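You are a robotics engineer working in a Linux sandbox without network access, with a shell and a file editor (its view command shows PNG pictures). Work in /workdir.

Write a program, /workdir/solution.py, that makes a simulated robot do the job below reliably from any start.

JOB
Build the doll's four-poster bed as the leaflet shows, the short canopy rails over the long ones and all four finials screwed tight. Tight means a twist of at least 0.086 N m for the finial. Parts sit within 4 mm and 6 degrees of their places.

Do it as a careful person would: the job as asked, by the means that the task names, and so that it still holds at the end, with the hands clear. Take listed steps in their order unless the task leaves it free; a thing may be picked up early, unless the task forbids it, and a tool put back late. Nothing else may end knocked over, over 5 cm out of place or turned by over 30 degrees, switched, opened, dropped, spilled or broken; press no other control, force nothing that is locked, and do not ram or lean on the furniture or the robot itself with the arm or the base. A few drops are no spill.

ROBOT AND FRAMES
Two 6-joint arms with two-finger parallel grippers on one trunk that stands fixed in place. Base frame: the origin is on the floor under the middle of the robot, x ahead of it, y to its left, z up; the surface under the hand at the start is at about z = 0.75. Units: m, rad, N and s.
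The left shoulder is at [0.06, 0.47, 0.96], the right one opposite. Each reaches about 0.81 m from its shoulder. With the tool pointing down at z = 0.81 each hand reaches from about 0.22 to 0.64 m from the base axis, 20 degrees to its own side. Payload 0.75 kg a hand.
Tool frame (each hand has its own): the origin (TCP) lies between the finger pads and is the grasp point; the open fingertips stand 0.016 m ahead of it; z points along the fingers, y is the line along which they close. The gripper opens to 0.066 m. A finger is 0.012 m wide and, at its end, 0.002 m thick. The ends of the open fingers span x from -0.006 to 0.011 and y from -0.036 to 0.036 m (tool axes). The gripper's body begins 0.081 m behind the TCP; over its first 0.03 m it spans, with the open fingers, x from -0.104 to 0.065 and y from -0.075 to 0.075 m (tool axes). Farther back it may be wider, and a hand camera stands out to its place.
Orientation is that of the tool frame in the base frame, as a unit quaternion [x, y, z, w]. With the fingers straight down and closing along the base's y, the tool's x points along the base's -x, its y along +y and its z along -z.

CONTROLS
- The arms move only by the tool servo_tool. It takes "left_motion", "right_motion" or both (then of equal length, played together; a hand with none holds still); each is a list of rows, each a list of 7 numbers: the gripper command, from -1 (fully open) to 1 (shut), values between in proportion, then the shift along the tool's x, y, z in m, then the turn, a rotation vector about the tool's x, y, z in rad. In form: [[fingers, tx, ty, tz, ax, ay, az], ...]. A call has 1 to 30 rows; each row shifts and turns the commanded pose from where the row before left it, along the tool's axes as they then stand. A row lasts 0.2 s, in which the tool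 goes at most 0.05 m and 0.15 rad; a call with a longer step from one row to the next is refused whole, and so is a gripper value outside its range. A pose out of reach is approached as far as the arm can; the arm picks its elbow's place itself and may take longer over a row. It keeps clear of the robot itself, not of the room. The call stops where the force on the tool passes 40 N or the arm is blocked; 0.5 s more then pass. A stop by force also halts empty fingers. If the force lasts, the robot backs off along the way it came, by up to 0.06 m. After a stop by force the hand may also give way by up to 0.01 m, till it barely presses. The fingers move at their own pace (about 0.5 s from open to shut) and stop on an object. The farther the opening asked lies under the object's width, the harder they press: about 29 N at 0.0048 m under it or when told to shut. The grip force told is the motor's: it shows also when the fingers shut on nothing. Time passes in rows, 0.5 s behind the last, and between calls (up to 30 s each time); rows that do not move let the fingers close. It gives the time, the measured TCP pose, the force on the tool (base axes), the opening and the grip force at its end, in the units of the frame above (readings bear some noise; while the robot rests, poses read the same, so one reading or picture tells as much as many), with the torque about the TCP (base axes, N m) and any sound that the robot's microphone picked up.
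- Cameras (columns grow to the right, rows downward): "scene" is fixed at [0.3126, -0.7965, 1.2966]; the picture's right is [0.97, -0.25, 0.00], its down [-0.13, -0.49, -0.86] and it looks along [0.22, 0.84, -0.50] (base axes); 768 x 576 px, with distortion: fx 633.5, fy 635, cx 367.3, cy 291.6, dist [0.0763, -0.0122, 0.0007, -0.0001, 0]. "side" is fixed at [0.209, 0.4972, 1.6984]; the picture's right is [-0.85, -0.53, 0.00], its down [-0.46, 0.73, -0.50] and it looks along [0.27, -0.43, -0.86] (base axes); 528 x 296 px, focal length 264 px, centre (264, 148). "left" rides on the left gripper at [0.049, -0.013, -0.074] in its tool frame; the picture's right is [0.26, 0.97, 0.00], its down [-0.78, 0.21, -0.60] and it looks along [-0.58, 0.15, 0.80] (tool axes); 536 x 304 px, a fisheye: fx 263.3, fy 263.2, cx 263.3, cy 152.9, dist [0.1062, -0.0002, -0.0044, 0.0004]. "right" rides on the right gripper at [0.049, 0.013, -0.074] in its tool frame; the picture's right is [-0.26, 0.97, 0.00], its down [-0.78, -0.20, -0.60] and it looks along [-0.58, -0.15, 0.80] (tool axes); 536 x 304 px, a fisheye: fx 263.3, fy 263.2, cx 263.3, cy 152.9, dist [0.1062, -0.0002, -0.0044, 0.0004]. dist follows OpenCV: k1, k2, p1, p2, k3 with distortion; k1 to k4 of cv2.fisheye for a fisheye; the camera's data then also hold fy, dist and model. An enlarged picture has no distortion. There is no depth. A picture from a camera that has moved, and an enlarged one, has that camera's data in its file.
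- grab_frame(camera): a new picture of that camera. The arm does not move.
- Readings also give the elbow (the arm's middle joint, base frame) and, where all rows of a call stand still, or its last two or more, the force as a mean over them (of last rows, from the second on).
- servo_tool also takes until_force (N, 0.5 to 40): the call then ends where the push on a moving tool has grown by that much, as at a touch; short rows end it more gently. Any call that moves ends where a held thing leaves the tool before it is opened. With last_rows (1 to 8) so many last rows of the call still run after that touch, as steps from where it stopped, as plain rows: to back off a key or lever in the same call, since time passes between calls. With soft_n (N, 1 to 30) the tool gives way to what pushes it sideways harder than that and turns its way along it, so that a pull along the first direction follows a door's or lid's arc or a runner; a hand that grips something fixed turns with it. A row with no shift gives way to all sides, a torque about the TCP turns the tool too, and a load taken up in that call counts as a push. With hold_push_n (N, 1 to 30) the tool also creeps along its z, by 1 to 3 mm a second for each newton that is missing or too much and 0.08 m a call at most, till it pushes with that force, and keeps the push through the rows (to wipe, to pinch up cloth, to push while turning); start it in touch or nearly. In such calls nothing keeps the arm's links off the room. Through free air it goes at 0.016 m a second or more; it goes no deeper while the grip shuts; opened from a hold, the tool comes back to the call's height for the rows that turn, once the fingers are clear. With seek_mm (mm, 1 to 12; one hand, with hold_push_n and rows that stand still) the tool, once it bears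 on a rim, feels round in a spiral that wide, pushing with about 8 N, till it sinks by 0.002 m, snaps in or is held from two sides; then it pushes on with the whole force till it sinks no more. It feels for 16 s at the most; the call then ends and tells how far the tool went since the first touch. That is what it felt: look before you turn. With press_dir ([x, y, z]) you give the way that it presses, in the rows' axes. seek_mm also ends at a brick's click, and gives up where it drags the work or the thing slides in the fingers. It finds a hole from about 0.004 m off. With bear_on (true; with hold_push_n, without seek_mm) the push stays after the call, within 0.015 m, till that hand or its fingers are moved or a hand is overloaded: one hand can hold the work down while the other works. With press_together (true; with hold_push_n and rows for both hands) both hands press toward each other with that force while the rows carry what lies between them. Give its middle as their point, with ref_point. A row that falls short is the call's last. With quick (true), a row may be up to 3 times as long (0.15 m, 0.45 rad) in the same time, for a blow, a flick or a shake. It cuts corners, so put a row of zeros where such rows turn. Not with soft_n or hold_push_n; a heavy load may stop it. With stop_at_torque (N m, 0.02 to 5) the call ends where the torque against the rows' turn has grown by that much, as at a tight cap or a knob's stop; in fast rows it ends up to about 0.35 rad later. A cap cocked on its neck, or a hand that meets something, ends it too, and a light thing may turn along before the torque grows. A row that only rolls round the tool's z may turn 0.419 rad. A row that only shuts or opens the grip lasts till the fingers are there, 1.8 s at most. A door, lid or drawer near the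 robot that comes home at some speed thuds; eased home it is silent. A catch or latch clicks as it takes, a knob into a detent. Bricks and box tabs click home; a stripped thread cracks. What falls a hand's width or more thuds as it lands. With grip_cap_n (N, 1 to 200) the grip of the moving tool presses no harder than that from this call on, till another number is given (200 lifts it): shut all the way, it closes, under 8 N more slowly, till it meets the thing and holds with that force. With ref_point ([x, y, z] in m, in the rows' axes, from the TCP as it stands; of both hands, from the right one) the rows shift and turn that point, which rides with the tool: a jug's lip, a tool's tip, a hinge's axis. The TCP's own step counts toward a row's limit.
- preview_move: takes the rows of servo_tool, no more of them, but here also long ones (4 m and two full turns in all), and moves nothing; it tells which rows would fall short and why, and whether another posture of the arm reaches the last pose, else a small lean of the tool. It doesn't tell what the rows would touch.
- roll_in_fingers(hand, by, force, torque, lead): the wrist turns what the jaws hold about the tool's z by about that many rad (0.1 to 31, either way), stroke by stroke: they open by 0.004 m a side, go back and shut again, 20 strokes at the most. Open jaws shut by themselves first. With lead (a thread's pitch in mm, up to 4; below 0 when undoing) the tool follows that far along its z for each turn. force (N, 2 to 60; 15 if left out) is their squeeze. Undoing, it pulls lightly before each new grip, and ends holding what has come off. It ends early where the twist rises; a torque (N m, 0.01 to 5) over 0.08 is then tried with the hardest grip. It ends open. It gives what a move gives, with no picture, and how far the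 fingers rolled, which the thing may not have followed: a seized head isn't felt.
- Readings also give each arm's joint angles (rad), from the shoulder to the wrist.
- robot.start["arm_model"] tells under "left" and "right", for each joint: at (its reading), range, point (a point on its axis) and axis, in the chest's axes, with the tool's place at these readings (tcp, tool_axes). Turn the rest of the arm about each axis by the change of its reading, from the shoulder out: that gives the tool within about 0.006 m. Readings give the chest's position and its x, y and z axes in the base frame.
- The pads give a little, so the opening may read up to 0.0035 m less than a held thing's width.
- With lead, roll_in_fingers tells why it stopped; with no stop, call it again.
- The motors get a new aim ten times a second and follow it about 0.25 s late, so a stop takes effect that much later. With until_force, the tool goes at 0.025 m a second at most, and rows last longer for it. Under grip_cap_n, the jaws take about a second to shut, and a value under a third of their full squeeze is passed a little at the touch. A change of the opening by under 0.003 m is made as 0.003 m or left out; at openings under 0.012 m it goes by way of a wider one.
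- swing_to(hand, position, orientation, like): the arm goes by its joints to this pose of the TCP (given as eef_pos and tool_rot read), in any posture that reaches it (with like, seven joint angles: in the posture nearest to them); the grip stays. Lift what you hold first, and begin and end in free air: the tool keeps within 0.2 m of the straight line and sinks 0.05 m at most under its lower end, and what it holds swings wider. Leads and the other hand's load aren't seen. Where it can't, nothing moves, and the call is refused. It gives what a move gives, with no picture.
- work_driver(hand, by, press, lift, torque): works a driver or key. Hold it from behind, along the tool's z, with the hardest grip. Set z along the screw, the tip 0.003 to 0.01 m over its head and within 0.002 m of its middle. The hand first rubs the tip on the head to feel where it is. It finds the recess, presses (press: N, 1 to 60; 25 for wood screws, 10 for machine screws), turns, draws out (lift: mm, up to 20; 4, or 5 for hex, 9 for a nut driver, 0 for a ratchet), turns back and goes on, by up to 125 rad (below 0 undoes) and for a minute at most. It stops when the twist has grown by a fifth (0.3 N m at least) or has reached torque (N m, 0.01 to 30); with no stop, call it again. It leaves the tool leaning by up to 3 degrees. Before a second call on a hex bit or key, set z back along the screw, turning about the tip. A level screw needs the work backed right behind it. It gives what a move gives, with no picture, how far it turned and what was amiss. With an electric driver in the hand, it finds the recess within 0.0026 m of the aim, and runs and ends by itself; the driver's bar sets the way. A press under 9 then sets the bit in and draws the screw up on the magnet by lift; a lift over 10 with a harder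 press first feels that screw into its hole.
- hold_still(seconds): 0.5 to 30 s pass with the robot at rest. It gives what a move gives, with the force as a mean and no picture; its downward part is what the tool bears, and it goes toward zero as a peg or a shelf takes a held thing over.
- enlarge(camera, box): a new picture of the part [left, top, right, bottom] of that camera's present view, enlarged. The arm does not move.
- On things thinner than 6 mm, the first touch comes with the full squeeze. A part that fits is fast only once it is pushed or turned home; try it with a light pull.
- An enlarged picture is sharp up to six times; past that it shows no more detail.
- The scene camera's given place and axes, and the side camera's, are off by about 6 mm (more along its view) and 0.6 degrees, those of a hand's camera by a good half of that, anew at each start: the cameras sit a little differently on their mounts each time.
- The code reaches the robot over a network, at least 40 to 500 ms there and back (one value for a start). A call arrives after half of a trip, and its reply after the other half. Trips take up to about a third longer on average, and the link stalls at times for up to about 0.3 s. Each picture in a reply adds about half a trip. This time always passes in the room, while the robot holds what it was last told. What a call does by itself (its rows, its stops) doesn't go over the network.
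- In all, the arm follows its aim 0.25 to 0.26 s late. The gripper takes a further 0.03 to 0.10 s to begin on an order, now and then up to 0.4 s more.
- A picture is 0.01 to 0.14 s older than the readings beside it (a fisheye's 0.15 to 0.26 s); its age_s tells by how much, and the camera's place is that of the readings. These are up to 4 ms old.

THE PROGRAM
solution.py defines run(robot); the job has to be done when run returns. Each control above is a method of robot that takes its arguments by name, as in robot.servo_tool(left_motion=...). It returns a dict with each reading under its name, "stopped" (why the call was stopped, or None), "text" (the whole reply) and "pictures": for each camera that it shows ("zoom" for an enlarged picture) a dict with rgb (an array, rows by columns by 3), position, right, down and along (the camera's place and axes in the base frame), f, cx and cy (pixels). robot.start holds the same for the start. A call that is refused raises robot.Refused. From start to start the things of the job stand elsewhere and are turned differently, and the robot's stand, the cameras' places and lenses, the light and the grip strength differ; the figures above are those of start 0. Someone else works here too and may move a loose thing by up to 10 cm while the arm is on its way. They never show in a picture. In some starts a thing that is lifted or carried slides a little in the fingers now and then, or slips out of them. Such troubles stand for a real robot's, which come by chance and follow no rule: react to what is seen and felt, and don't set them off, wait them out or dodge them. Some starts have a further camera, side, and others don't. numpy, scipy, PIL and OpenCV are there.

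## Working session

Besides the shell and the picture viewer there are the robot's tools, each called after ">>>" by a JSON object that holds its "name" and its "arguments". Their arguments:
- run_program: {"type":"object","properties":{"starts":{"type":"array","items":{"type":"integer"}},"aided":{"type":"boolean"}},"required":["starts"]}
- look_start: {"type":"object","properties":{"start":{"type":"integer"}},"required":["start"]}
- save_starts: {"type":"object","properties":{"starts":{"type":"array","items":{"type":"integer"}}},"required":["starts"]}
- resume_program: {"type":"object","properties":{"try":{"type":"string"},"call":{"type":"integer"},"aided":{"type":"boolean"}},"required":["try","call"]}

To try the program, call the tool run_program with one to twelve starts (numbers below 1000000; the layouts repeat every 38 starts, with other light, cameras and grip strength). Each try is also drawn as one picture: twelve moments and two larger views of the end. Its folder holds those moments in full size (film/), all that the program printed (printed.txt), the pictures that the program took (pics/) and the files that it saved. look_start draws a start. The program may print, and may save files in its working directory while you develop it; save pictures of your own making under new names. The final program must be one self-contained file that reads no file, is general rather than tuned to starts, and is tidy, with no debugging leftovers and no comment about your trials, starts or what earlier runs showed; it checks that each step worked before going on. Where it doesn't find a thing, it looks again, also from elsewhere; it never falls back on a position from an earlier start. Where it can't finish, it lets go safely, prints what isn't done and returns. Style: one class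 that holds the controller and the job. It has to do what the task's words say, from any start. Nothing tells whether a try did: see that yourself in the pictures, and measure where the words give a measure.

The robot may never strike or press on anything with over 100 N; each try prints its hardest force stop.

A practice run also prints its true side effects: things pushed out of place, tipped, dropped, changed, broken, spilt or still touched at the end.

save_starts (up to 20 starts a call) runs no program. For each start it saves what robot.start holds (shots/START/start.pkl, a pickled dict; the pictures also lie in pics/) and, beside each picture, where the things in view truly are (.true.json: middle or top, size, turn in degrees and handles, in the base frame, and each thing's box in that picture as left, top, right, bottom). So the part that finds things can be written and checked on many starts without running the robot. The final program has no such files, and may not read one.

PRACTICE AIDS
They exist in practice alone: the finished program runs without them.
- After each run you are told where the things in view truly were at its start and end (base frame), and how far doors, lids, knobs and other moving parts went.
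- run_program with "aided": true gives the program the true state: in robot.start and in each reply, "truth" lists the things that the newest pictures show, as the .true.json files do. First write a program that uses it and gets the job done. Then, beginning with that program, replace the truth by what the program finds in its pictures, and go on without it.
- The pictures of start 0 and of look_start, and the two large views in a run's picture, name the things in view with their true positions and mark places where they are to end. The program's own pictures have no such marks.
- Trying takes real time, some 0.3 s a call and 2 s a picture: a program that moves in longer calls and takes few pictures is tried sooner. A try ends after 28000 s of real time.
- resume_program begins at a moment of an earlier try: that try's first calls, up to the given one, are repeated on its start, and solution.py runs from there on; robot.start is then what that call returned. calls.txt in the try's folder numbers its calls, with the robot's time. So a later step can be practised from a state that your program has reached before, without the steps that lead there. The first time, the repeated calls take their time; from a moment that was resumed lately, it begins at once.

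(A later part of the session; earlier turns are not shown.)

```bash
cd /workdir && cat src/50_moving.py src/60_survey.py
```

```text
    # ------------------------------------------------------------ moving

    def reach(self, arm, tools):
        """The joint readings at which the tool truly has some poses."""
        return joint_angles(inv(self.where(arm.base)) @ tools @ inv(arm.tool.place)) - arm.offsets

    @staticmethod
    def within_range(q):
        folded = q[..., 2] + 0.5 * q[..., 4] * np.cos(q[..., 3]) > 3.05
        return ((q > JOINT_RANGE[0]) & (q < JOINT_RANGE[1])).all(-1) & ~folded & (outreach(q) > 0.12)

    def tool_at(self, arm, q):
        return self.where(arm.base) @ links(q + arm.offsets)[-1] @ arm.tool.place

    def balls(self, arm, q, opening):
        """Balls that fill an arm and its hand at some joint angles."""
        base, poses = self.where(arm.base), links(q + arm.offsets)
        return np.concatenate([moved(base @ poses[-1], hand_balls(arm.side, opening))]
                              + [moved(base @ poses[k], balls) for k, balls in ARM_BALLS.items()], -2)

    def floor(self):
        """The height that the arms stay above: the table's, unless the bed or a tray stands in an unknown place."""
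        return TABLE + max([self.corners(thing)[:, 2].max() + 0.02
                            for base in filter(self.is_lost, self.bases) for thing in self.family(base)], default=0)

    def room(self, balls, skip=()):
        """The least gap between each set of balls and the table with all that is on it."""
        points, radii = balls.reshape(-1, 4)[:, :3], 1.1 * balls.reshape(-1, 4)[:, 3]
        gaps, reach = np.minimum(points[:, 2] - self.floor() - radii, 0.03), radii + 0.03
        low, high = (points.T - reach).copy(), (points.T + reach).copy()
        for thing in self.things + self.keep_outs:
            if thing not in skip:
                corners = self.corners(thing)
                near = np.flatnonzero(((low < corners.max(0)[:, None]) & (high > corners.min(0)[:, None])).all(0))
                away = distance(thing.kind.model, apply(inv(self.where(thing)), points[near]), reach[near])
                gaps[near] = np.minimum(gaps[near], away - radii[near])
        return gaps.reshape(balls.shape[:-1]).min(-1)

    def clearance(self, arm, q, opening):
        """The least gap round an arm and its load, the other arm included, at many joint angles."""
        other, balls = self.other(arm), self.balls(arm, q, opening)
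        if arm.load:
            balls = np.concatenate([balls, moved(self.tool_at(arm, q) @ arm.load.place, arm.load.kind.model.balls)], -2)
        return np.minimum(self.room(balls, [arm.load]), gap_between(balls, self.balls(other, other.q, other.opening)))

    def command(self, arm, aims, grip=None, **options):
        """Sends an arm's command through some joint angles."""
        arm.grip = arm.grip if grip is None else grip
        fingers = float(1 - 2 * arm.grip / WIDEST)
        rows = [[fingers, *step] for leg in zip([arm.aim] + aims, aims) for step in strides(*leg)]
        for first in range(0, len(rows), 30):
            reply = self.read(self.robot.servo_tool(**{f'{arm.name}_motion': rows[first:first + 30]}, **options))
            if reply['stopped'] or 'out of reach' in reply['text']:
                arm.aim = arm.q + RESTING_LEAD
                raise RuntimeError(f'the {arm.name} arm fell short: {reply["stopped"] or "out of reach"}')
        arm.aim = aims[-1]
        return reply

    def drive(self, arm, path, grip=None, free=True, wait=0, rest=1, **options):
        """Takes the joints through a path, with the command leading them by their load and friction."""
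        lead, anchor, aims = np.clip(arm.aim - arm.q, *dead_band(arm.q)), arm.q, [arm.aim] * wait
        for q in path:
            moves = np.abs(q - anchor) > (0.0004, 0.0008, 0.0008, 0.002, 0.002, 0.002)
            lead = np.where(moves, np.where(q < anchor, *dead_band(q)), lead)
            anchor = np.where(moves, q, anchor)
            aims.append(anchor + lead)
        reply = self.command(arm, aims + aims[-1:] * rest, grip, **options)
        if free:
            arm.aim = arm.aim + 0.3 * (arm.q - anchor)
        if any(each.load and each.opening < EMPTY for each in self.arms):
            raise RuntimeError('a part has slipped out of the fingers')
        return reply

    def ease(self, arm):
        """Takes the push off whatever an arm bears on."""
        band = dead_band(arm.q)
        self.command(arm, [arm.q + (np.clip(arm.aim - arm.q, *band) + band.mean(0)) / 2])

    def closest(self, arm, q, tool):
        """Joint angles, on from some others, that bring the tool as close to a pose as their range allows."""
        exact = np.unwrap([q, self.reach(arm, tool)], axis=0)[1]
        if (np.clip(exact, *FULL_RANGE) == exact).all():
            return exact
        return least_squares(lambda trial: twist(inv(tool) @ self.tool_at(arm, trial)) * np.repeat((1000, 150), 3),
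                             np.clip(q, *JOINT_RANGE), bounds=FULL_RANGE).x

    def glide(self, arm, tool, pace=0.012, **options):
        """Moves the tool straight to a pose."""
        start, path = self.where(arm.tool), [arm.q]
        step = twist(inv(start) @ tool)
        count = int(max(np.linalg.norm(step[:3]), 0.2 * np.linalg.norm(step[3:])) / pace) + 1
        for part in np.linspace(0, 1, count + 1)[1:]:
            path.append(self.closest(arm, path[-1], start @ nudge(step * part)))
        return self.drive(arm, path[1:], **options)

    def settle(self, arm, tool, tolerance):
        """Glides to a pose, and again while the tool has come to rest too far from it."""
        for _ in range(3):
            if np.linalg.norm((self.where(arm.tool) - tool)[:3, 3]) > tolerance:
                self.glide(arm, tool, pace=0.008)

    @staticmethod
    def between(stops, pace):
        """Joint angles along straight legs through some stops."""
        path = [stops[0]]
        for a, b in zip(stops, stops[1:]):
            steps = np.array([screws(q) @ (b - a) for q in np.linspace(a, b, 4)])
            length = max(np.linalg.norm(steps[:, :3], axis=1).max(), 0.33 * np.linalg.norm(steps[:, 3:], axis=1).max(),
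                         0.15 * np.abs(b - a).max())
            path.extend(np.linspace(a, b, int(length / pace) + 2)[1:])

    def route(self, arm, goal, opening):
        """Stops on a clear way to some joint angles, or None; ways grow from both ends till two of them join."""
        ends = np.array([arm.q, goal])
        end_gaps, tools = self.clearance(arm, ends, opening), self.tool_at(arm, ends)

        def is_clear(a, b):
            for path in (self.between([a, b], pace) for pace in (0.06, 0.012)):
                away = np.linalg.norm((self.tool_at(arm, path)[:, None] - tools) * (0.2, 0.2, 0.2, 1), axis=(2, 3))
                wanted = np.minimum(0.022 * care, (end_gaps + 0.15 * care ** 2 * away).min(1) - 0.003)
                overhead = outreach(path).min() < min(0.1, outreach(arm.q) - MM)
                if overhead or (self.clearance(arm, path, opening) < wanted).any():
                    return False
            return True

        def onward(q, size):
            tool = self.tool_at(arm, q)
            back = unit((arm.shoulder - tool[:3, 3]) * (1, 1, 0))
            move = self.random.uniform(0, 1, 3) @ [EZ, 0.7 * back, -0.7 * tool[:3, 2]] + self.random.normal(0, 0.3, 3)
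            swing = (self.random.choice([*ends, self.resting(arm)]) - q) * self.random.random(6) ** 2
            return np.clip(self.reach(arm, shift(*move * size) @ tool) + 3 * size * swing, *EASY_RANGE)

        trees = [[arm.q]], [[goal]]
        for attempt in range(500):
            care, side = 1 - attempt / 900, attempt % 2
            way = trees[side][int(len(trees[side]) * self.random.random() ** 2)]
            if attempt:
                way = way + [onward(way[-1], self.random.uniform(0.03, min(0.1 + 0.01 * attempt, 0.3)))]
                if not is_clear(*way[-2:]):
                    continue
                trees[side].append(way)
            others = trees[1 - side]
            for other in [min(others, key=lambda other: np.abs(other[-1] - way[-1]).sum())] + others[1:][-2:]:
                if is_clear(way[-1], other[-1]):
                    stops = other + way[::-1] if side else way + other[::-1]
                    for k in range(len(stops) - 2, 0, -1):
                        if is_clear(stops[k - 1], stops[k + 1]):
                            del stops[k]
                    return self.safer(arm, stops, is_clear) if arm.load else stops
        return None

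    def safer(self, arm, stops, is_clear):
        """Bends a clear way so that the load is carried low, not far and well in from the table's edge."""
        def risk(way):
            path = np.linspace(way[:-1], way[1:], 7)
            places = self.tool_at(arm, path) @ arm.load.place
            steps = np.linalg.norm(np.diff(places * (0.1, 0.1, 0.1, 1), axis=0), axis=(2, 3))
            perils = self.peril(arm.load, places) + 0.5
            return (steps * (perils[1:] + perils[:-1])).sum()

        way = np.array([stops[0]] + [a + (b - a) * part for a, b in zip(stops, stops[1:]) for part in (0.3, 1)])
        least, checks = risk(way), 0
        for k in self.random.integers(1, len(way) - 1, 400):
            pulled = way[k] + ((way[k - 1] + way[k + 1]) / 2 - way[k]) * self.random.random(6) * self.random.random()
            trial, tool = way.copy(), shift(*self.random.normal(0, 0.025, 3)) @ self.tool_at(arm, pulled)
            trial[k] = np.clip(self.reach(arm, tool), *EASY_RANGE)
            if checks < 50 and risk(trial) < 0.99 * least:
                checks += 1
                if is_clear(trial[k - 1], trial[k]) and is_clear(trial[k], trial[k + 1]):
                    way, least = trial, risk(trial)
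        return list(way)

    def travel(self, arm, goal, grip=None):
        """Takes an arm through free air to some joint angles; the other arm, if empty, makes way where it must."""
        opening, other = max(arm.opening, grip or 0), self.other(arm)
        blocked = gap_between(self.balls(arm, goal, opening), self.balls(other, other.q, other.opening)) < 0.02
        stops = None if blocked and not other.load else self.route(arm, goal, opening)
        if stops is None and not other.load:
            way_out = self.route(other, self.resting(other), other.opening)
            if way_out:
                self.follow(other, way_out)
            stops = self.route(arm, goal, opening)
        if stops is None:
            raise RuntimeError(f'the {arm.name} arm finds no clear way')
        self.follow(arm, stops, grip)

    def follow(self, arm, stops, grip=None):
        path = self.between(stops, 0.01)
        slow = np.flatnonzero(self.clearance(arm, path, arm.opening) < 0.028)
        rows = np.unique(np.r_[np.arange(0, len(path), 4), slow - slow % 2, len(path) - 2, len(path) - 1])
        self.drive(arm, path[rows[1:]], grip)

    def rest(self, arms=None):
        for arm in arms or self.arms:
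            if np.abs(arm.q - self.resting(arm)).max() > 0.05:
                self.travel(arm, self.resting(arm))

    @staticmethod
    def resting(arm):
        return np.array([-0.2 * arm.side, -0.5, 1.6, 0, 1.3, 0])

    # ------------------------------------------------------------ finding things

    def free_arm(self, point):
        """The empty arm that is best placed for a point."""
        return max(self.arms, key=lambda arm: (arm.load is None, arm.side * point[1]))

    def look_from(self, arm, points, distances, rises, postures):
        """Takes a hand where it sees some points well, unlike some earlier postures, and gives its picture."""
        middle = (points.min(0) + points.max(0)) / 2
        q, eyes = self.viewpoints(arm, middle, distances, rises)
        if not len(q):
            return None
        other = self.other(arm)
        in_the_way = self.balls(other, other.q, other.opening)
        sights = np.pad(np.linspace(eyes, points.mean(0), 12, axis=1), ((0, 0), (0, 0), (0, 1)))
        cost = 0.15 * np.abs(q - arm.q).max(1) - 10 * np.minimum(gap_between(sights, in_the_way), 0.1)
        if self.outside(middle) < 0.03 and middle[2] < TABLE + 0.02:
            for point in apply(spins(5), [(0.008, 0, 0)])[:, 0] + (*middle[:2], TABLE + 0.012):
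                cost += 0.5 * (self.cast(point, eyes - point, self.family(self.frame))[0] < 1)
        if postures and self.surveyed:
            earlier = (self.tool_at(arm, np.array(postures)) @ arm.camera.place)[:, :3, 3]
            cost -= 2 * np.minimum(np.linalg.norm(eyes[:, None] - earlier, axis=2).min(1) / distances[1], 0.7)
        elif postures:
            cost -= np.linalg.norm((q[:, None] - postures) * (2, 1, 1, 1, 1, 0.6), axis=2).min(1)
        self.travel(arm, q[cost.argmin()], WIDEST)
        postures.append(arm.q)
        return self.photograph(arm, points)

    def look_over(self, points, postures):
        """A picture of some points, with the camera's pose gauged afresh on the trays and the bed."""
        arm, size = self.free_arm(points.mean(0)), np.ptp(points, axis=0).max()
        view = self.look_from(arm, points, np.add((0.16, 0.28), min(0.6 * size, 0.18)), (40, 80), postures)
        self.loosen(arm.tool, (0.7, 0.7, 0.7, 2, 2, 2), self.where(arm.tool))
        for base in self.bases if view else ():
            self.observe(view, base)
        return view

    def outside(self, point):
        """How far a point lies outside the bed's outline on the table; below zero within it."""
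        return (np.abs(apply(inv(self.where(self.frame)), point)) - FRAME.model.bounds[1])[:2].max()

    def extent(self, thing):
        return np.vstack([self.corners(member) for member in self.family(thing)])

    @staticmethod
    def area(thing, middle, radius):
        """The corners of the patch of table that holds a thing which is somewhere round a place."""
        half = np.add(radius, 0.3 * np.ptp(thing.kind.model.bounds, axis=0).max())
        return np.array([(*middle + half * np.array(corner), TABLE) for corner in itertools.product((-1, 1), repeat=2)])

    def lose(self, thing):
        """Takes a thing out of what is believed to be on the table; it is kept on the floor below its last place."""
        self.reset(thing, None, shift(*apply(self.where(thing), thing.kind.model.middle)[:2], 0), 0)

    def is_lost(self, thing):
        return self.where(thing)[2, 3] < TABLE / 2

    def backing(self, view, thing):
        """How much a picture speaks for a thing being about where it is believed to be; below zero if against it."""
        quality = view and self.track([view], thing)
        return 0 if quality is None else (quality - SURE) * len(self.marks(view, [thing], 5).pixel)

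    def confirm(self, thing, backing=0):
        """Whether close looks, taken together, show a thing about where it is believed to be; if not, it is lost."""
        postures = []
        for _ in range(3):
            backing = 0.7 * backing + self.backing(self.look_over(self.extent(thing), postures), thing)
            if backing > 0:
                return True
        self.lose(thing)
        return False

    def put(self, base, place):
        """Believes the bed or a tray to stand at about a place."""
        self.reset(base, None, place, 0)
        self.loosen(base, (60, 60, 0.1, 0.3, 0.3, 150))

    def narrowed(self, view, base):
        """The doubt about the bed or a tray that is known to show within some pixels of where it is believed to."""
        rates = self.relation(base, view.camera)
        flow = self.marks(view, self.family(base), 12, alone=True).flow.reshape(-1, 6)
        return np.linalg.inv(np.linalg.inv(rates @ self.covariance @ rates.T) + flow.T @ flow / len(flow) / 6 ** 2)

    def locate(self, arm, base, middle, radius):
        """Looks for the bed or a tray round a place, from several sides if need be."""
        postures, last = [], base.place
        for _ in range(4):
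            view, fits = self.look_from(arm, self.area(base, middle, radius), (0.36, 0.48), (50, 75), postures), []
            for place in self.candidates(view, base, middle, radius) if view else ():
                self.put(base, place)
                fit = self.match(view, base, self.narrowed(view, base), True)
                if fit and fit.quality > 0.45:
                    fits.append((fit, place))
            if fits:
                fit, place = max(fits, key=lambda entry: entry[0].quality)
                self.put(base, place)
                self.learn(self.relation(base, arm.camera), fit.information, fit.pull)
                self.loosen(base, (1, 1, 0, 0, 0, 5))
                if not self.surveyed or self.confirm(base):
                    return True
            self.reset(base, None, last, 0)
        return False

    def find(self, part, middle, radius):
        """Looks for a part round a place, by turns at the whole area and closely at the best guess so far."""
        area, last, views, postures, fits = self.area(part, middle, radius), part.place, [], [], []
        seats = [self.where(self.frame) @ seat
                 for sort, seat in STEPS if sort is part.kind and not self.occupant(sort, seat)]
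        for close in (False, True, False, True):
            if close and not (fits and fits[0].proof > 0.2):
                continue
            part.place = fits[0].place if close else last
            view = self.look_over(self.corners(part) if close else area, postures)
            if view:
                views.append(Record(**vars(view) | {'camera': None, 'lens': self.eye(view), 'slopes': {}}))
                guesses = [fit.place for fit in fits[:3]] + self.candidates(view, part, middle, radius) + seats
                fits = sorted((self.refit(views, part, guess) for guess in guesses), key=lambda fit: -fit.proof)
                if len(views) > 1 and fits and fits[0].proof > SURE:
                    self.adopt(view, part, fits[0].place)
                    return True
        part.place = last
        return False

    def adopt(self, view, part, place):
        """Believes a part to be where it has been found in the latest picture."""
        place, middle = max(place, place @ part.kind.turned_over, key=lambda T: T[2, 2]), part.kind.model.middle
        if part.kind is FINIAL and place[2, 2] > 0.95:  # a slight tilt is the shadow at its foot
            place = shift(*apply(place, middle) - middle)
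        self.reset(part, view.camera, inv(self.where(view.camera)) @ place, (1, 1, 1, 15, 15, 15))
        self.attach(part, self.frame if self.is_seated(part) else None)
        self.observe(view, part)

    def find_finials(self, middle, looks):
        """Looks round a place on the table for the finials whose places are not known."""
        arm, postures = self.free_arm(middle), []
        for _ in range(looks):
            lost = list(filter(self.is_lost, self.finials))
            view = lost and self.look_from(arm, self.area(lost[0], middle, 0.19), (0.32, 0.46), (55, 85), postures)
            for spot in self.glints(view) if view else ():
                if lost and self.find(lost[0], spot[:2], 0.012):
                    lost.pop(0)

    def search(self, thing):
        """Looks for a lost thing round its last place and then all over the table; a part may yet lie under another."""
        last = self.where(thing)[:2, 3]
        for middle in [last] + sorted(PATCHES, key=lambda patch: np.linalg.norm(patch - last)):
            if thing is self.frame:
                self.locate(self.free_arm(middle), thing, middle, 0.14)
            elif thing.kind is FINIAL:
                self.find_finials(middle, 4 if middle is last else 2)
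            else:
                self.find(thing, middle, 0.14)
            if not self.is_lost(thing):
                return
        if thing is self.frame:
            raise RuntimeError('the bed frame is not to be seen')
        self.hidden.append(thing)

    def review(self):
        """Looks the bed and all the parts over; what isn't where it should be counts as lost."""
        for base in self.bases:
            self.loosen(base, (1, 1, 0, 0, 0, 4))
        if self.confirm(self.frame):
            parts = [part for part in self.things if not (part in self.bases or self.is_lost(part))]
            for base in self.bases + [None]:
                group = [part for part in parts if part.parent is base]
                view = self.look_over(self.extent(base), []) if base and group else None
                for part, backing in [(part, self.backing(view, part)) for part in group]:
                    if backing <= 0:
                        self.confirm(part, backing)

    def gauge(self, arm, bases, count):
        """Looks at the bed or some trays from very different postures."""
        postures = [arm.q]
        for _ in range(count):
            points = np.vstack([self.extent(base) for base in bases])
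            view = self.look_from(arm, points, (0.26, 0.42), (35, 80), postures)
            for thing in self.things if view else ():
                self.observe(view, thing)

    def survey(self):
        """Finds the frame and the trays, and gauges each arm's errors on them."""
        self.rest()
        if not any(self.locate(arm, self.frame, np.array([0.52, 0]), (0.15, 0.22)) for arm in self.arms):
            raise RuntimeError('the bed frame is not to be seen')
        for arm in self.arms:
            self.gauge(arm, [self.frame], 4)
            self.rest()
        for tray, beside in zip(self.trays, ((-0.18, 0), (-0.05, 0.3), (-0.05, -0.3))):
            middle = self.where(self.frame)[:2, 3] + beside
            if not self.locate(self.free_arm(middle), tray, middle, 0.14):
                raise RuntimeError(f'the {tray.kind.name} is not to be seen')
        for arm, tray in zip(self.arms, self.trays[1:]):
            self.gauge(arm, [tray], 3)
            self.gauge(arm, [self.frame, self.trays[0]], 3)
            self.rest()
        for finial in self.finials:
            finial.place = self.where(self.trays[2]) @ shift(0, -0.08, -TABLE)
        self.surveyed = True
```

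```bash
cd /workdir && cat src/70_planning.py src/75_handling.py
```

```text
    # ------------------------------------------------------------ choosing grips

    def awkwardness(self, q):
        """The cost of a posture: stretched, with a straight wrist, near a joint's end or like one that failed."""
        ends = np.maximum(0, q - JOINT_RANGE[1] + 0.15) + np.maximum(0, JOINT_RANGE[0] + 0.15 - q)
        cost = (8 * np.maximum(0, 0.75 - q[..., 2]) + 8 * np.maximum(0, 0.5 - q[..., 4]) + 16 * ends.sum(-1)
                + 0.06 * (q[..., 3] ** 2 + q[..., 5] ** 2)
                + sum(4 * (np.abs(q - failed).max(-1) < 0.25) for failed in self.shunned))
        return np.where(self.within_range(q), cost, np.inf)

    def grip_costs(self, arm, part, tools, widths, margin=0.001):
        """What it costs to take a part up, or set it down, with each of many poses of the tool."""
        q = self.reach(arm, np.array([tools, tools @ BACK, shift(0, 0, part.kind.entry + HOVER) @ tools]))
        cost = self.awkwardness(q).max(0) + np.where(np.ptp(q, axis=0).max(-1) < 0.8, 0, np.inf)
        cost[tools[..., 2, 3] - 0.1 * tools[..., 2, 2] < TABLE + 0.04] = np.inf
        usable = np.isfinite(cost)
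        if usable.any():
            _, first, same = np.unique(q[0][usable].round(3), axis=0, return_index=True, return_inverse=True)
            q, opening = q[:2, usable][:, first], np.broadcast_to(widths, cost.shape)[usable][first] + PLAY
            gap = np.concatenate([self.room(self.balls(arm, q[:, k], opening[k]), [part]).min(0)
                                  for k in batches(opening, 300)])[same.ravel()]
            cost[usable] += np.maximum(0, 0.006 - gap) / 0.002 + np.select(
                [gap > margin, gap > margin - 0.004], [0, CRAMPED * (1 + (margin - gap) / 0.002)], np.inf)
        return cost

    @staticmethod
    def peril(part, places):
        """The cost of having a part high up or near the table's edge."""
        x, _, z = np.moveaxis(apply(places, [part.kind.model.middle])[..., 0, :] - TABLE * EZ, -1, 0)
        return 6 * z + (15 + 200 * z) * np.maximum(0, INLAND - x)

    def meeting(self, part, giver, given, taken):
        """The cheapest way to hand a part over in the air: its cost, both grips' numbers and the part's pose."""
        taker = self.other(giver)
        costs = given.costs[:, None] + taken.costs
        costs[cdist(given.grips[:, :3, 3], taken.grips[:, :3, 3]) < 0.024] = np.inf
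        costs[:, part.kind.spans > taken.widths] = np.inf
        pairs = []
        for a, b in zip(*np.unravel_index(np.argsort(costs, None)[:min(np.isfinite(costs).sum(), 6000)], costs.shape)):
            gap = gap_between(moved(given.grips[a], hand_balls(giver.side, given.widths[a] + PLAY)),
                              moved(taken.grips[b], hand_balls(taker.side, taken.widths[b] + 2 * PLAY)))
            if gap > 0.006:
                pairs.append((a, b, costs[a, b] + max(0, 0.014 - gap) / 0.005))
                if len(pairs) == 60:
                    break
        if not pairs:
            return None
        a, b, costs = map(np.array, zip(*pairs))
        places = np.tile(pose(), (1500, 1, 1))
        places[:, :3, :3] = Rotation.random(len(places), self.random).as_matrix()
        places[:, :3, 3] = self.random.uniform((0.32, -0.1, 0.88), (0.54, 0.1, 1.16), (len(places), 3))
        places = places @ shift(*-part.kind.model.middle)
        places = places[self.room(moved(places, part.kind.model.balls[::3]), [part]) > 0.028][:800]
        sides = ((giver, places[:, None] @ given.grips[a]), (taker, places[:, None] @ taken.grips[b]))
        costs = costs + self.peril(part, places)[:, None] + sum(self.awkwardness(self.reach(*side)) for side in sides)
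        for i, k in zip(*np.unravel_index(np.argsort(costs, None)[:min(np.isfinite(costs).sum(), 200)], costs.shape)):
            q = np.array([self.reach(arm, tools[i, k] @ np.array([pose(), BACK, BACK @ BACK])) for arm, tools in sides])
            first, second = self.balls(giver, q[0], 0.03), self.balls(taker, q[1], 0.03)
            everything = np.r_[np.vstack(first), np.vstack(second), moved(places[i], part.kind.model.balls)]
            if (self.within_range(q).all() and np.ptp(q, axis=1).max() < 0.8 and self.room(everything, [part]) > 0.028
                    and min(gap_between(first[1:], second[0]).min(), gap_between(second[1:], first[0]).min()) > 0.01):
                return Record(cost=costs[i, k] + 2, given=a[k], taken=b[k], place=places[i], taker=taker)
        return None

    def free_places(self, part, roughness):
        """Poses in which a part could rest on a free spot of a tray."""
        sort, count = part.kind, 400
        spots = np.vstack([apply(self.where(tray), self.random.uniform(*tray.kind.model.bounds, (count, 3)))
                           for tray in self.trays])
        places = turn(EZ, self.random.uniform(0, 2 * np.pi, len(spots))) @ self.random.choice(sort.rests, len(spots))
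        places[:, :2, 3] += spots[:, :2]
        under = apply(places, self.random.uniform(*sort.model.bounds + [[-0.012], [0.012]], (40, 3)))
        heights = self.ground(under.reshape(-1, 3), [thing for thing in self.things if thing is not part])
        heights = heights.reshape(len(spots), -1)
        places[:, 2, 3] += heights.max(1)
        return places[(np.ptp(heights, axis=1) < roughness) & (heights.max(1) > TABLE + 4 * MM)]

    def relay(self, part, giver, given, wanted):
        """The cheapest way to put a finial on a tray, from where a hand can take it with a better grip."""
        places, again = self.free_places(part, MM), min(taken.costs.min() for taken in wanted) + 10
        k, onward = np.flatnonzero(FINIAL.grips[:, 1, 1] > 0.99), np.inf
        for arm, taken in zip(self.arms, wanted):
            costs = self.grip_costs(arm, part, places[:, None] @ taken.grips[k], taken.widths[k], 0.0015)
            onward = np.minimum(onward, (costs + np.minimum(taken.costs[k], again)).min(1) + self.peril(part, places))
            if arm is giver:
                thither = costs.min(1)
        upright = places[:, 2, 2] > 0.9
        best = np.concatenate([np.argsort(thither + onward + 99 * others)[:25] for others in (upright, ~upright)])
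        places, a = places[best, None] @ part.kind.alike, np.argsort(given.costs)[:12]
        costs = self.grip_costs(giver, part, places[:, :, None] @ given.grips[a], given.widths[a], 0)
        costs += onward[best, None, None] + given.costs[a]
        i, j, k = np.unravel_index(costs.argmin(), costs.shape)
        return Record(cost=costs[i, j, k] + 5, given=a[k], place=places[i, j], taker=None)

    def aside(self, part, giver, given):
        """The cheapest way to lay a part down, as low as may be, on a free spot."""
        places, a = self.free_places(part, MM if part.kind is FINIAL else 0.017)[:, None], given.costs.argmin()
        places = (places @ part.kind.alike).reshape(-1, 4, 4)
        costs = self.grip_costs(giver, part, places @ given.grips[a], given.widths[a], 0)
        costs += self.peril(part, places) + 100 * (apply(places, [part.kind.model.middle])[:, 0, 2] - TABLE)
        return Record(cost=costs.min() + 12, given=a, place=places[costs.argmin()], taker=None) if len(costs) else None

    def prospect(self, part, move):
        """The cost of taking a part up once it has been pushed along; endless if something is in its way."""
        sort, place = part.kind, move @ self.where(part)
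        before, after = self.room(moved(np.array([self.where(part), place]), sort.model.balls), [part])
        if after < min(before, 0) - 3 * MM:
            return np.inf
        cost = min(self.grip_costs(arm, part, place @ sort.approaches, sort.spans).min() for arm in self.arms)
        return min(cost, 3 * CRAMPED) + 3 * self.peril(part, place)

    def pushes(self, part):
        """Ways to push a part along with the fingertips, the cheaper the better it can be taken afterward."""
        middle, count = apply(self.where(part), part.kind.model.middle), 300
        for ahead in (turn(EZ, self.random.random()) @ spins(24))[:, :3, 0]:
            move = shift(*ahead * self.random.uniform(0.025, 0.06))
            onward = self.prospect(part, move)
            if np.isinf(onward):
                continue
            rays = ahead + np.outer(self.random.uniform(-0.012, 0.012, count), EZ)
            depths = self.cast(middle - ahead, rays, [part])[0]
            rear = depths < depths.min() + 4 * MM
            tips = middle - ahead + rays[rear] * (depths - self.random.uniform(0.004, 0.015, count))[rear, None]
            yaws, rolls = self.random.uniform(0, 2 * np.pi, (2, len(tips)))
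            starts = turn(EZ, yaws) @ turn(EY, np.pi + self.random.normal(0, 0.3, len(tips))) @ turn(EZ, rolls)
            starts[:, :3, 3] = tips - 0.0145 * starts[:, :3, 2]
            ends = shift(*0.01 * ahead) @ move @ starts
            for arm in self.arms if len(tips) else ():
                q = self.reach(arm, np.array([starts @ BACK, starts, (starts + ends) / 2, ends, ends @ BACK]))
                hands, costs = self.balls(arm, q, 0), self.awkwardness(q).max(0) + 200 * (tips - middle)[:, 2]
                clear = (self.room(hands[:2]).min(0) > MM) & (self.room(hands[2:], [part]).min(0) > 0)
                for k in np.flatnonzero(clear & np.isfinite(costs) & (np.ptp(q, axis=0).max(-1) < 0.8)):
                    yield Record(cost=costs[k] + onward, arm=arm, start=starts[k], end=ends[k])

    def sweeps(self, part, slat, arm, grip):
        """Ways to slide the free end of a held slat behind a part under the bed, and to sweep it out in an arc."""
        middle = apply(self.where(part), part.kind.model.middle)
        tip_first = shift(SLAT.model.bounds[0, 0], 0, 0) @ turn(EZ, np.pi * (grip[0, 3] > 0))
        for yaw, dip, radius, length in self.random.uniform((-2, 0, 0.08, -0.2), (2, 0.12, 0.3, 0.2), (2000, 4)):
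            heading = shift(*middle[:2], TABLE) @ turn(EZ, yaw)
            beside = heading @ shift(0.022, -0.032 * np.sign(length), 0.005) @ turn(EY, dip)
            pivot = heading @ shift(-radius, 0, 0)
            arc = pivot @ turn(EZ, np.linspace(0, length / radius, 30)) @ inv(pivot)
            slide = [beside]
            while self.outside(slide[0][:3, 3]) < 0.02:
                slide.insert(0, slide[0] @ shift(-0.008, 0, 0))
            places = np.r_[slide, arc @ beside] @ tip_first
            q = self.reach(arm, places @ grip)
            cost = self.awkwardness(q).max() + 300 * max(0, 0.04 - self.outside(apply(arc[-1], middle)))
            if (np.isfinite(cost) and np.abs(np.diff(q, axis=0)).max() < 0.3
                    and self.room(moved(places[::-2], SLAT.model.balls), [part, slat]).min() > 3 * MM
                    and self.room(self.balls(arm, q[::-2], 0.03), [slat]).min() > 3 * MM):
                yield Record(cost=cost, arm=arm, path=q, move=arc[-1])

    def wanted_grips(self, part, seats):
        """For each arm and grip, the cost of getting a part into one of some seats, if need be by the other arm."""
        sort = part.kind
        tools = (self.where(self.frame) @ seats)[:, None] @ sort.grips
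        direct = [sort.costs + self.grip_costs(arm, part, tools, sort.widths, 0.002).min(0) for arm in self.arms]
        wanted = []
        for own, others in zip(direct, direct[::-1]):
            apart = np.linalg.norm((sort.grips - sort.grips[others.argmin()])[:, :3, 3], axis=1) > 0.04
            costs = np.minimum(own, np.where(apart, sort.costs + others.min() + 8, np.inf))
            wanted.append(Record(grips=sort.grips, widths=sort.widths, costs=costs))
        return wanted

    def plan(self, part, seats, detour):
        """The cheapest way to get a part into one of some seats: which arm takes it how, and how it is passed on."""
        sort, holder, wanted, plans = part.kind, self.holder(part), self.wanted_grips(part, seats), []
        for arm, own, others in zip(self.arms, wanted, wanted[::-1]):
            if holder is arm:
                given = self.present_grip(arm)
                costs = self.grip_costs(arm, part, self.where(self.frame) @ seats @ given.grips, arm.opening, -MM)
                ways = [Record(cost=costs.min() - detour, seat=seats[costs.argmin()])]
            elif holder is None:
                costs = self.grip_costs(arm, part, self.where(part) @ sort.approaches, sort.spans)
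                given = Record(grips=sort.grips, widths=sort.widths, costs=costs + 0.4 * sort.costs)
                ways = [Record(cost=(costs + own.costs).min() - detour, given=(costs + own.costs).argmin())]
            else:
                continue
            if given.costs.min() + min(own.costs.min(), others.costs.min()) + 3 < min(way.cost for way in plans + ways):
                ways.append(self.relay(part, arm, given, wanted) if sort is FINIAL
                            else self.meeting(part, arm, given, others))
            plans += [Record(part=part, arm=arm, **vars(way)) for way in ways if way]
        return min(plans, key=lambda plan: plan.cost)

    @staticmethod
    def present_grip(arm):
        return Record(grips=inv(arm.load.place)[None], widths=np.array([arm.opening + 2 * MM]), costs=np.zeros(1))

    # ------------------------------------------------------------ handling parts

    def suspect(self, thing, share=1):
        """Allows for a share of how far a thing may have strayed: in the fingers, on the table or in its seat."""
        arm, about = self.holder(thing), self.where(thing)
        if arm:
            doubt, about = (5, 0.7, 5, 40, 150, 40), self.where(arm.tool)
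        elif thing.parent is not self.frame:
            doubt, about = (8, 8, 0, 0, 0, 50) if thing in self.bases else (8, 8, 1, 25, 25, 120), None
        elif thing.place[2, 3] > STUD[2]:
            doubt = (6 if thing.kind is FINIAL else 2, 6, 0.7, 15, 7, 30)
        else:
            doubt = (0.5, 0.5, 0.5) + ((15, 5, 5) if thing.kind is SLAT else (40, 40, 20))
        self.loosen(thing, np.sqrt(share) * np.array(doubt), about)

    def inspect(self, arms, points, things, radius=0.05):
        """Takes pictures round some points and fits some things in them; gives the pictures."""
        views = []
        for arm, point in itertools.product(arms, np.reshape(points, (-1, 3))):
            x, y, z = apply(inv(self.where(arm.camera)), point)
            if abs(x) < z and -1.2 * z < y < 0.6 * z:
                views.append(self.photograph(arm, point + radius * np.r_[np.eye(3), -np.eye(3)]))
        for thing in things:
            self.track(views, thing)
        return views

    def belied(self, views, things):
        """Whether some pictures speak clearly against the believed poses of some things."""
        qualities = [quality for view in views if (quality := self.agreement([view], things, 40)) is not None]
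        return bool(qualities) and np.mean(qualities) < 0.45 and max(qualities) < 0.7

    def set_fingers(self, arm, opening):
        self.command(arm, [arm.aim] * 2, min(opening, WIDEST), grip_cap_n=UNCAPPED)

    def clasp(self, arm, part, number):
        """Brings the fingers round a part, less open and less deep where it is cramped, and shuts them."""
        sort = part.kind
        grip, approach, span = sort.grips[number], sort.approaches[number], sort.spans[number]
        tool = self.where(part) @ approach
        gap = self.room(self.balls(arm, self.reach(arm, tool), span + PLAY), [part])
        opening = span + np.clip(PLAY + 2 * (gap - MM), PLAY / 2, PLAY)
        gap = self.room(self.balls(arm, self.reach(arm, tool), opening), [part])
        self.glide(arm, tool @ shift(0, 0, -0.03), grip=opening, rest=0)
        self.settle(arm, tool @ shift(0, 0, np.clip(gap, -2.5 * MM, 0)), 1.5 * MM)
        self.set_fingers(arm, 0)
        if not sort.widths[number] - 0.005 < arm.opening < span + 0.004:
            raise RuntimeError(f'the fingers did not get hold of the {sort.name}')
        self.attach(part, arm.tool)
        part.place = part.place @ approach @ inv(grip)
        swing = 1 + (span - sort.widths[number]) / 0.002
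        self.loosen(part, np.multiply((1, 1, 1, 30, 30, 30), swing), self.where(arm.tool))
        self.assume(part, arm.tool, inv(grip), (99, 0.4, 99, 25, 999, 25), grip)
        arm.load, self.other(arm).load = part, None

    def release(self, arm):
        """Opens the fingers and draws them back."""
        self.ease(arm)
        self.set_fingers(arm, arm.opening + PLAY + 2 * MM)
        self.glide(arm, self.where(arm.tool) @ BACK)

    def let_go(self, arm, parent):
        part, arm.load = arm.load, None
        self.attach(part, parent)
        self.loosen(part, (1, 1, 1, 15, 15, 15))
        self.release(arm)

    def pick(self, arm, part, number):
        """Takes a part up; one that turns out to have been moved is left for a new plan."""
        sort = part.kind
        expected = self.where(part) @ sort.approaches[number]
        start = self.reach(arm, expected @ BACK)
        self.travel(arm, start, WIDEST if self.clearance(arm, start, WIDEST) > 0.006 else sort.spans[number] + PLAY)
        self.loosen(part, (1, 1, 0.3, 3, 3, 10))
        if self.belied(self.inspect([arm], expected[:3, 3], [part]), [part]):
            raise RuntimeError(f'the {sort.name} is not where it was')
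        if differ(expected, self.where(part) @ sort.approaches[number], 0.012, 0.2):
            return self.loosen(part, (3, 3, 1, 10, 10, 30))
        bottom = self.corners(part)[:, 2].min()
        self.clasp(arm, part, number)
        rise = bottom - self.corners(part)[:, 2].min() + sort.entry + HOVER + 0.008
        self.glide(arm, shift(0, 0, rise) @ self.where(arm.tool), pace=0.006)
        self.inspect([arm], self.where(arm.tool)[:3, 3], [part])

    def hand_over(self, giver, taker, part, number, place):
        grip, width = part.kind.grips[number], part.kind.widths[number]
        self.travel(giver, self.reach(giver, place @ inv(part.place)))
        start = self.reach(taker, self.where(part) @ grip @ BACK)
        self.travel(taker, start, WIDEST if self.clearance(taker, start, WIDEST) > 0.008 else width + 2 * PLAY)
        if self.belied(self.inspect([taker], (self.where(part) @ grip)[:3, 3], [part]), [part]):
            raise RuntimeError(f'the {part.kind.name} has slid in the fingers')
        self.clasp(taker, part, number)
        self.release(giver)
        self.inspect([giver, taker], apply(self.where(part), part.kind.model.middle), [part], 0.07)
        self.glide(giver, self.where(giver.tool) @ BACK, pace=0.025, rest=0)

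    def set_down(self, arm, place):
        part = arm.load
        self.travel(arm, self.reach(arm, shift(0, 0, HOVER) @ place @ inv(part.place)))
        self.inspect([arm], self.where(arm.tool)[:3, 3], [*self.trays, part])
        self.glide(arm, shift(0, 0, -MM) @ place @ inv(part.place), pace=0.004, free=False)
        self.let_go(arm, None)
        self.assume(part, None, place, (3, 3, 0.4, 99, 99, 999), inv(pose(place[:3, :3])))

    def put_aside(self, arm):
        """Lays what a hand holds down on a free spot."""
        for _ in range(5):
            way = self.aside(arm.load, arm, self.present_grip(arm))
            if way and np.isfinite(way.cost):
                return self.set_down(arm, way.place)
        raise RuntimeError(f'there is no room to put the {arm.load.kind.name} down')

    def shove(self, part):
        """Pushes a part that no hand can take a little way with the shut fingertips; it has to be found again."""
        way = min(self.pushes(part), key=lambda way: way.cost, default=None)
        if way:
            self.travel(way.arm, self.reach(way.arm, way.start @ BACK), MM)
            self.settle(way.arm, way.start, 1.5 * MM)
            self.lose(part)
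            self.glide(way.arm, way.end, pace=0.004, free=False)
            self.glide(way.arm, way.end @ BACK)

    def best_sweep(self, part, slat, arm, grip):
        ways = sorted(self.sweeps(part, slat, arm, grip), key=lambda way: way.cost)[:8]
        ways = [Record(cost=way.cost + self.prospect(part, way.move), path=way.path) for way in ways]
        return min(ways + [Record(cost=np.inf)], key=lambda way: way.cost)

    def sweep_out(self, part):
        """Borrows a slat to sweep a part out from under the bed; the part has to be found again."""
        ends = np.flatnonzero((SLAT.spans == SLAT.widths[0]) & (np.abs(SLAT.grips[:, 0, 3]) > 0.06))
        choices = []
        for arm, slat in itertools.product(self.arms, [thing for thing in self.things if thing.kind is SLAT]):
            costs = self.grip_costs(arm, slat, self.where(slat) @ SLAT.grips[ends], SLAT.widths[0]) + SLAT.costs[ends]
            choices.append((costs.min(), arm, slat, ends[costs.argmin()]))
        return choices

    def fetch(self, parts, seats):
        """Gets one of some parts into a hand so that it can go into a seat; gives the arm and that seat."""
        for moves in range(8):
            plan = min((self.plan(part, seats, 3 * moves) for part in list(filter(self.holder, parts)) or parts),
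                       key=lambda plan: plan.cost + COVERED * (self.crowding(plan.part, 0.006) > 0))
            if not np.isfinite(plan.cost):
                continue
            if not plan.arm.load:
                self.pick(plan.arm, plan.part, plan.given)
            elif hasattr(plan, 'seat'):
                return plan.arm, plan.seat
            elif plan.taker:
                self.hand_over(plan.arm, plan.taker, plan.part, plan.taken, plan.place)
            else:
                self.set_down(plan.arm, plan.place)
        if self.holder(plan.part):
            self.put_aside(plan.arm)
        elif not np.isfinite(plan.cost):
            self.shove(plan.part)
        raise RuntimeError(f'no grip brings the {plan.part.kind.name} to its place')
```

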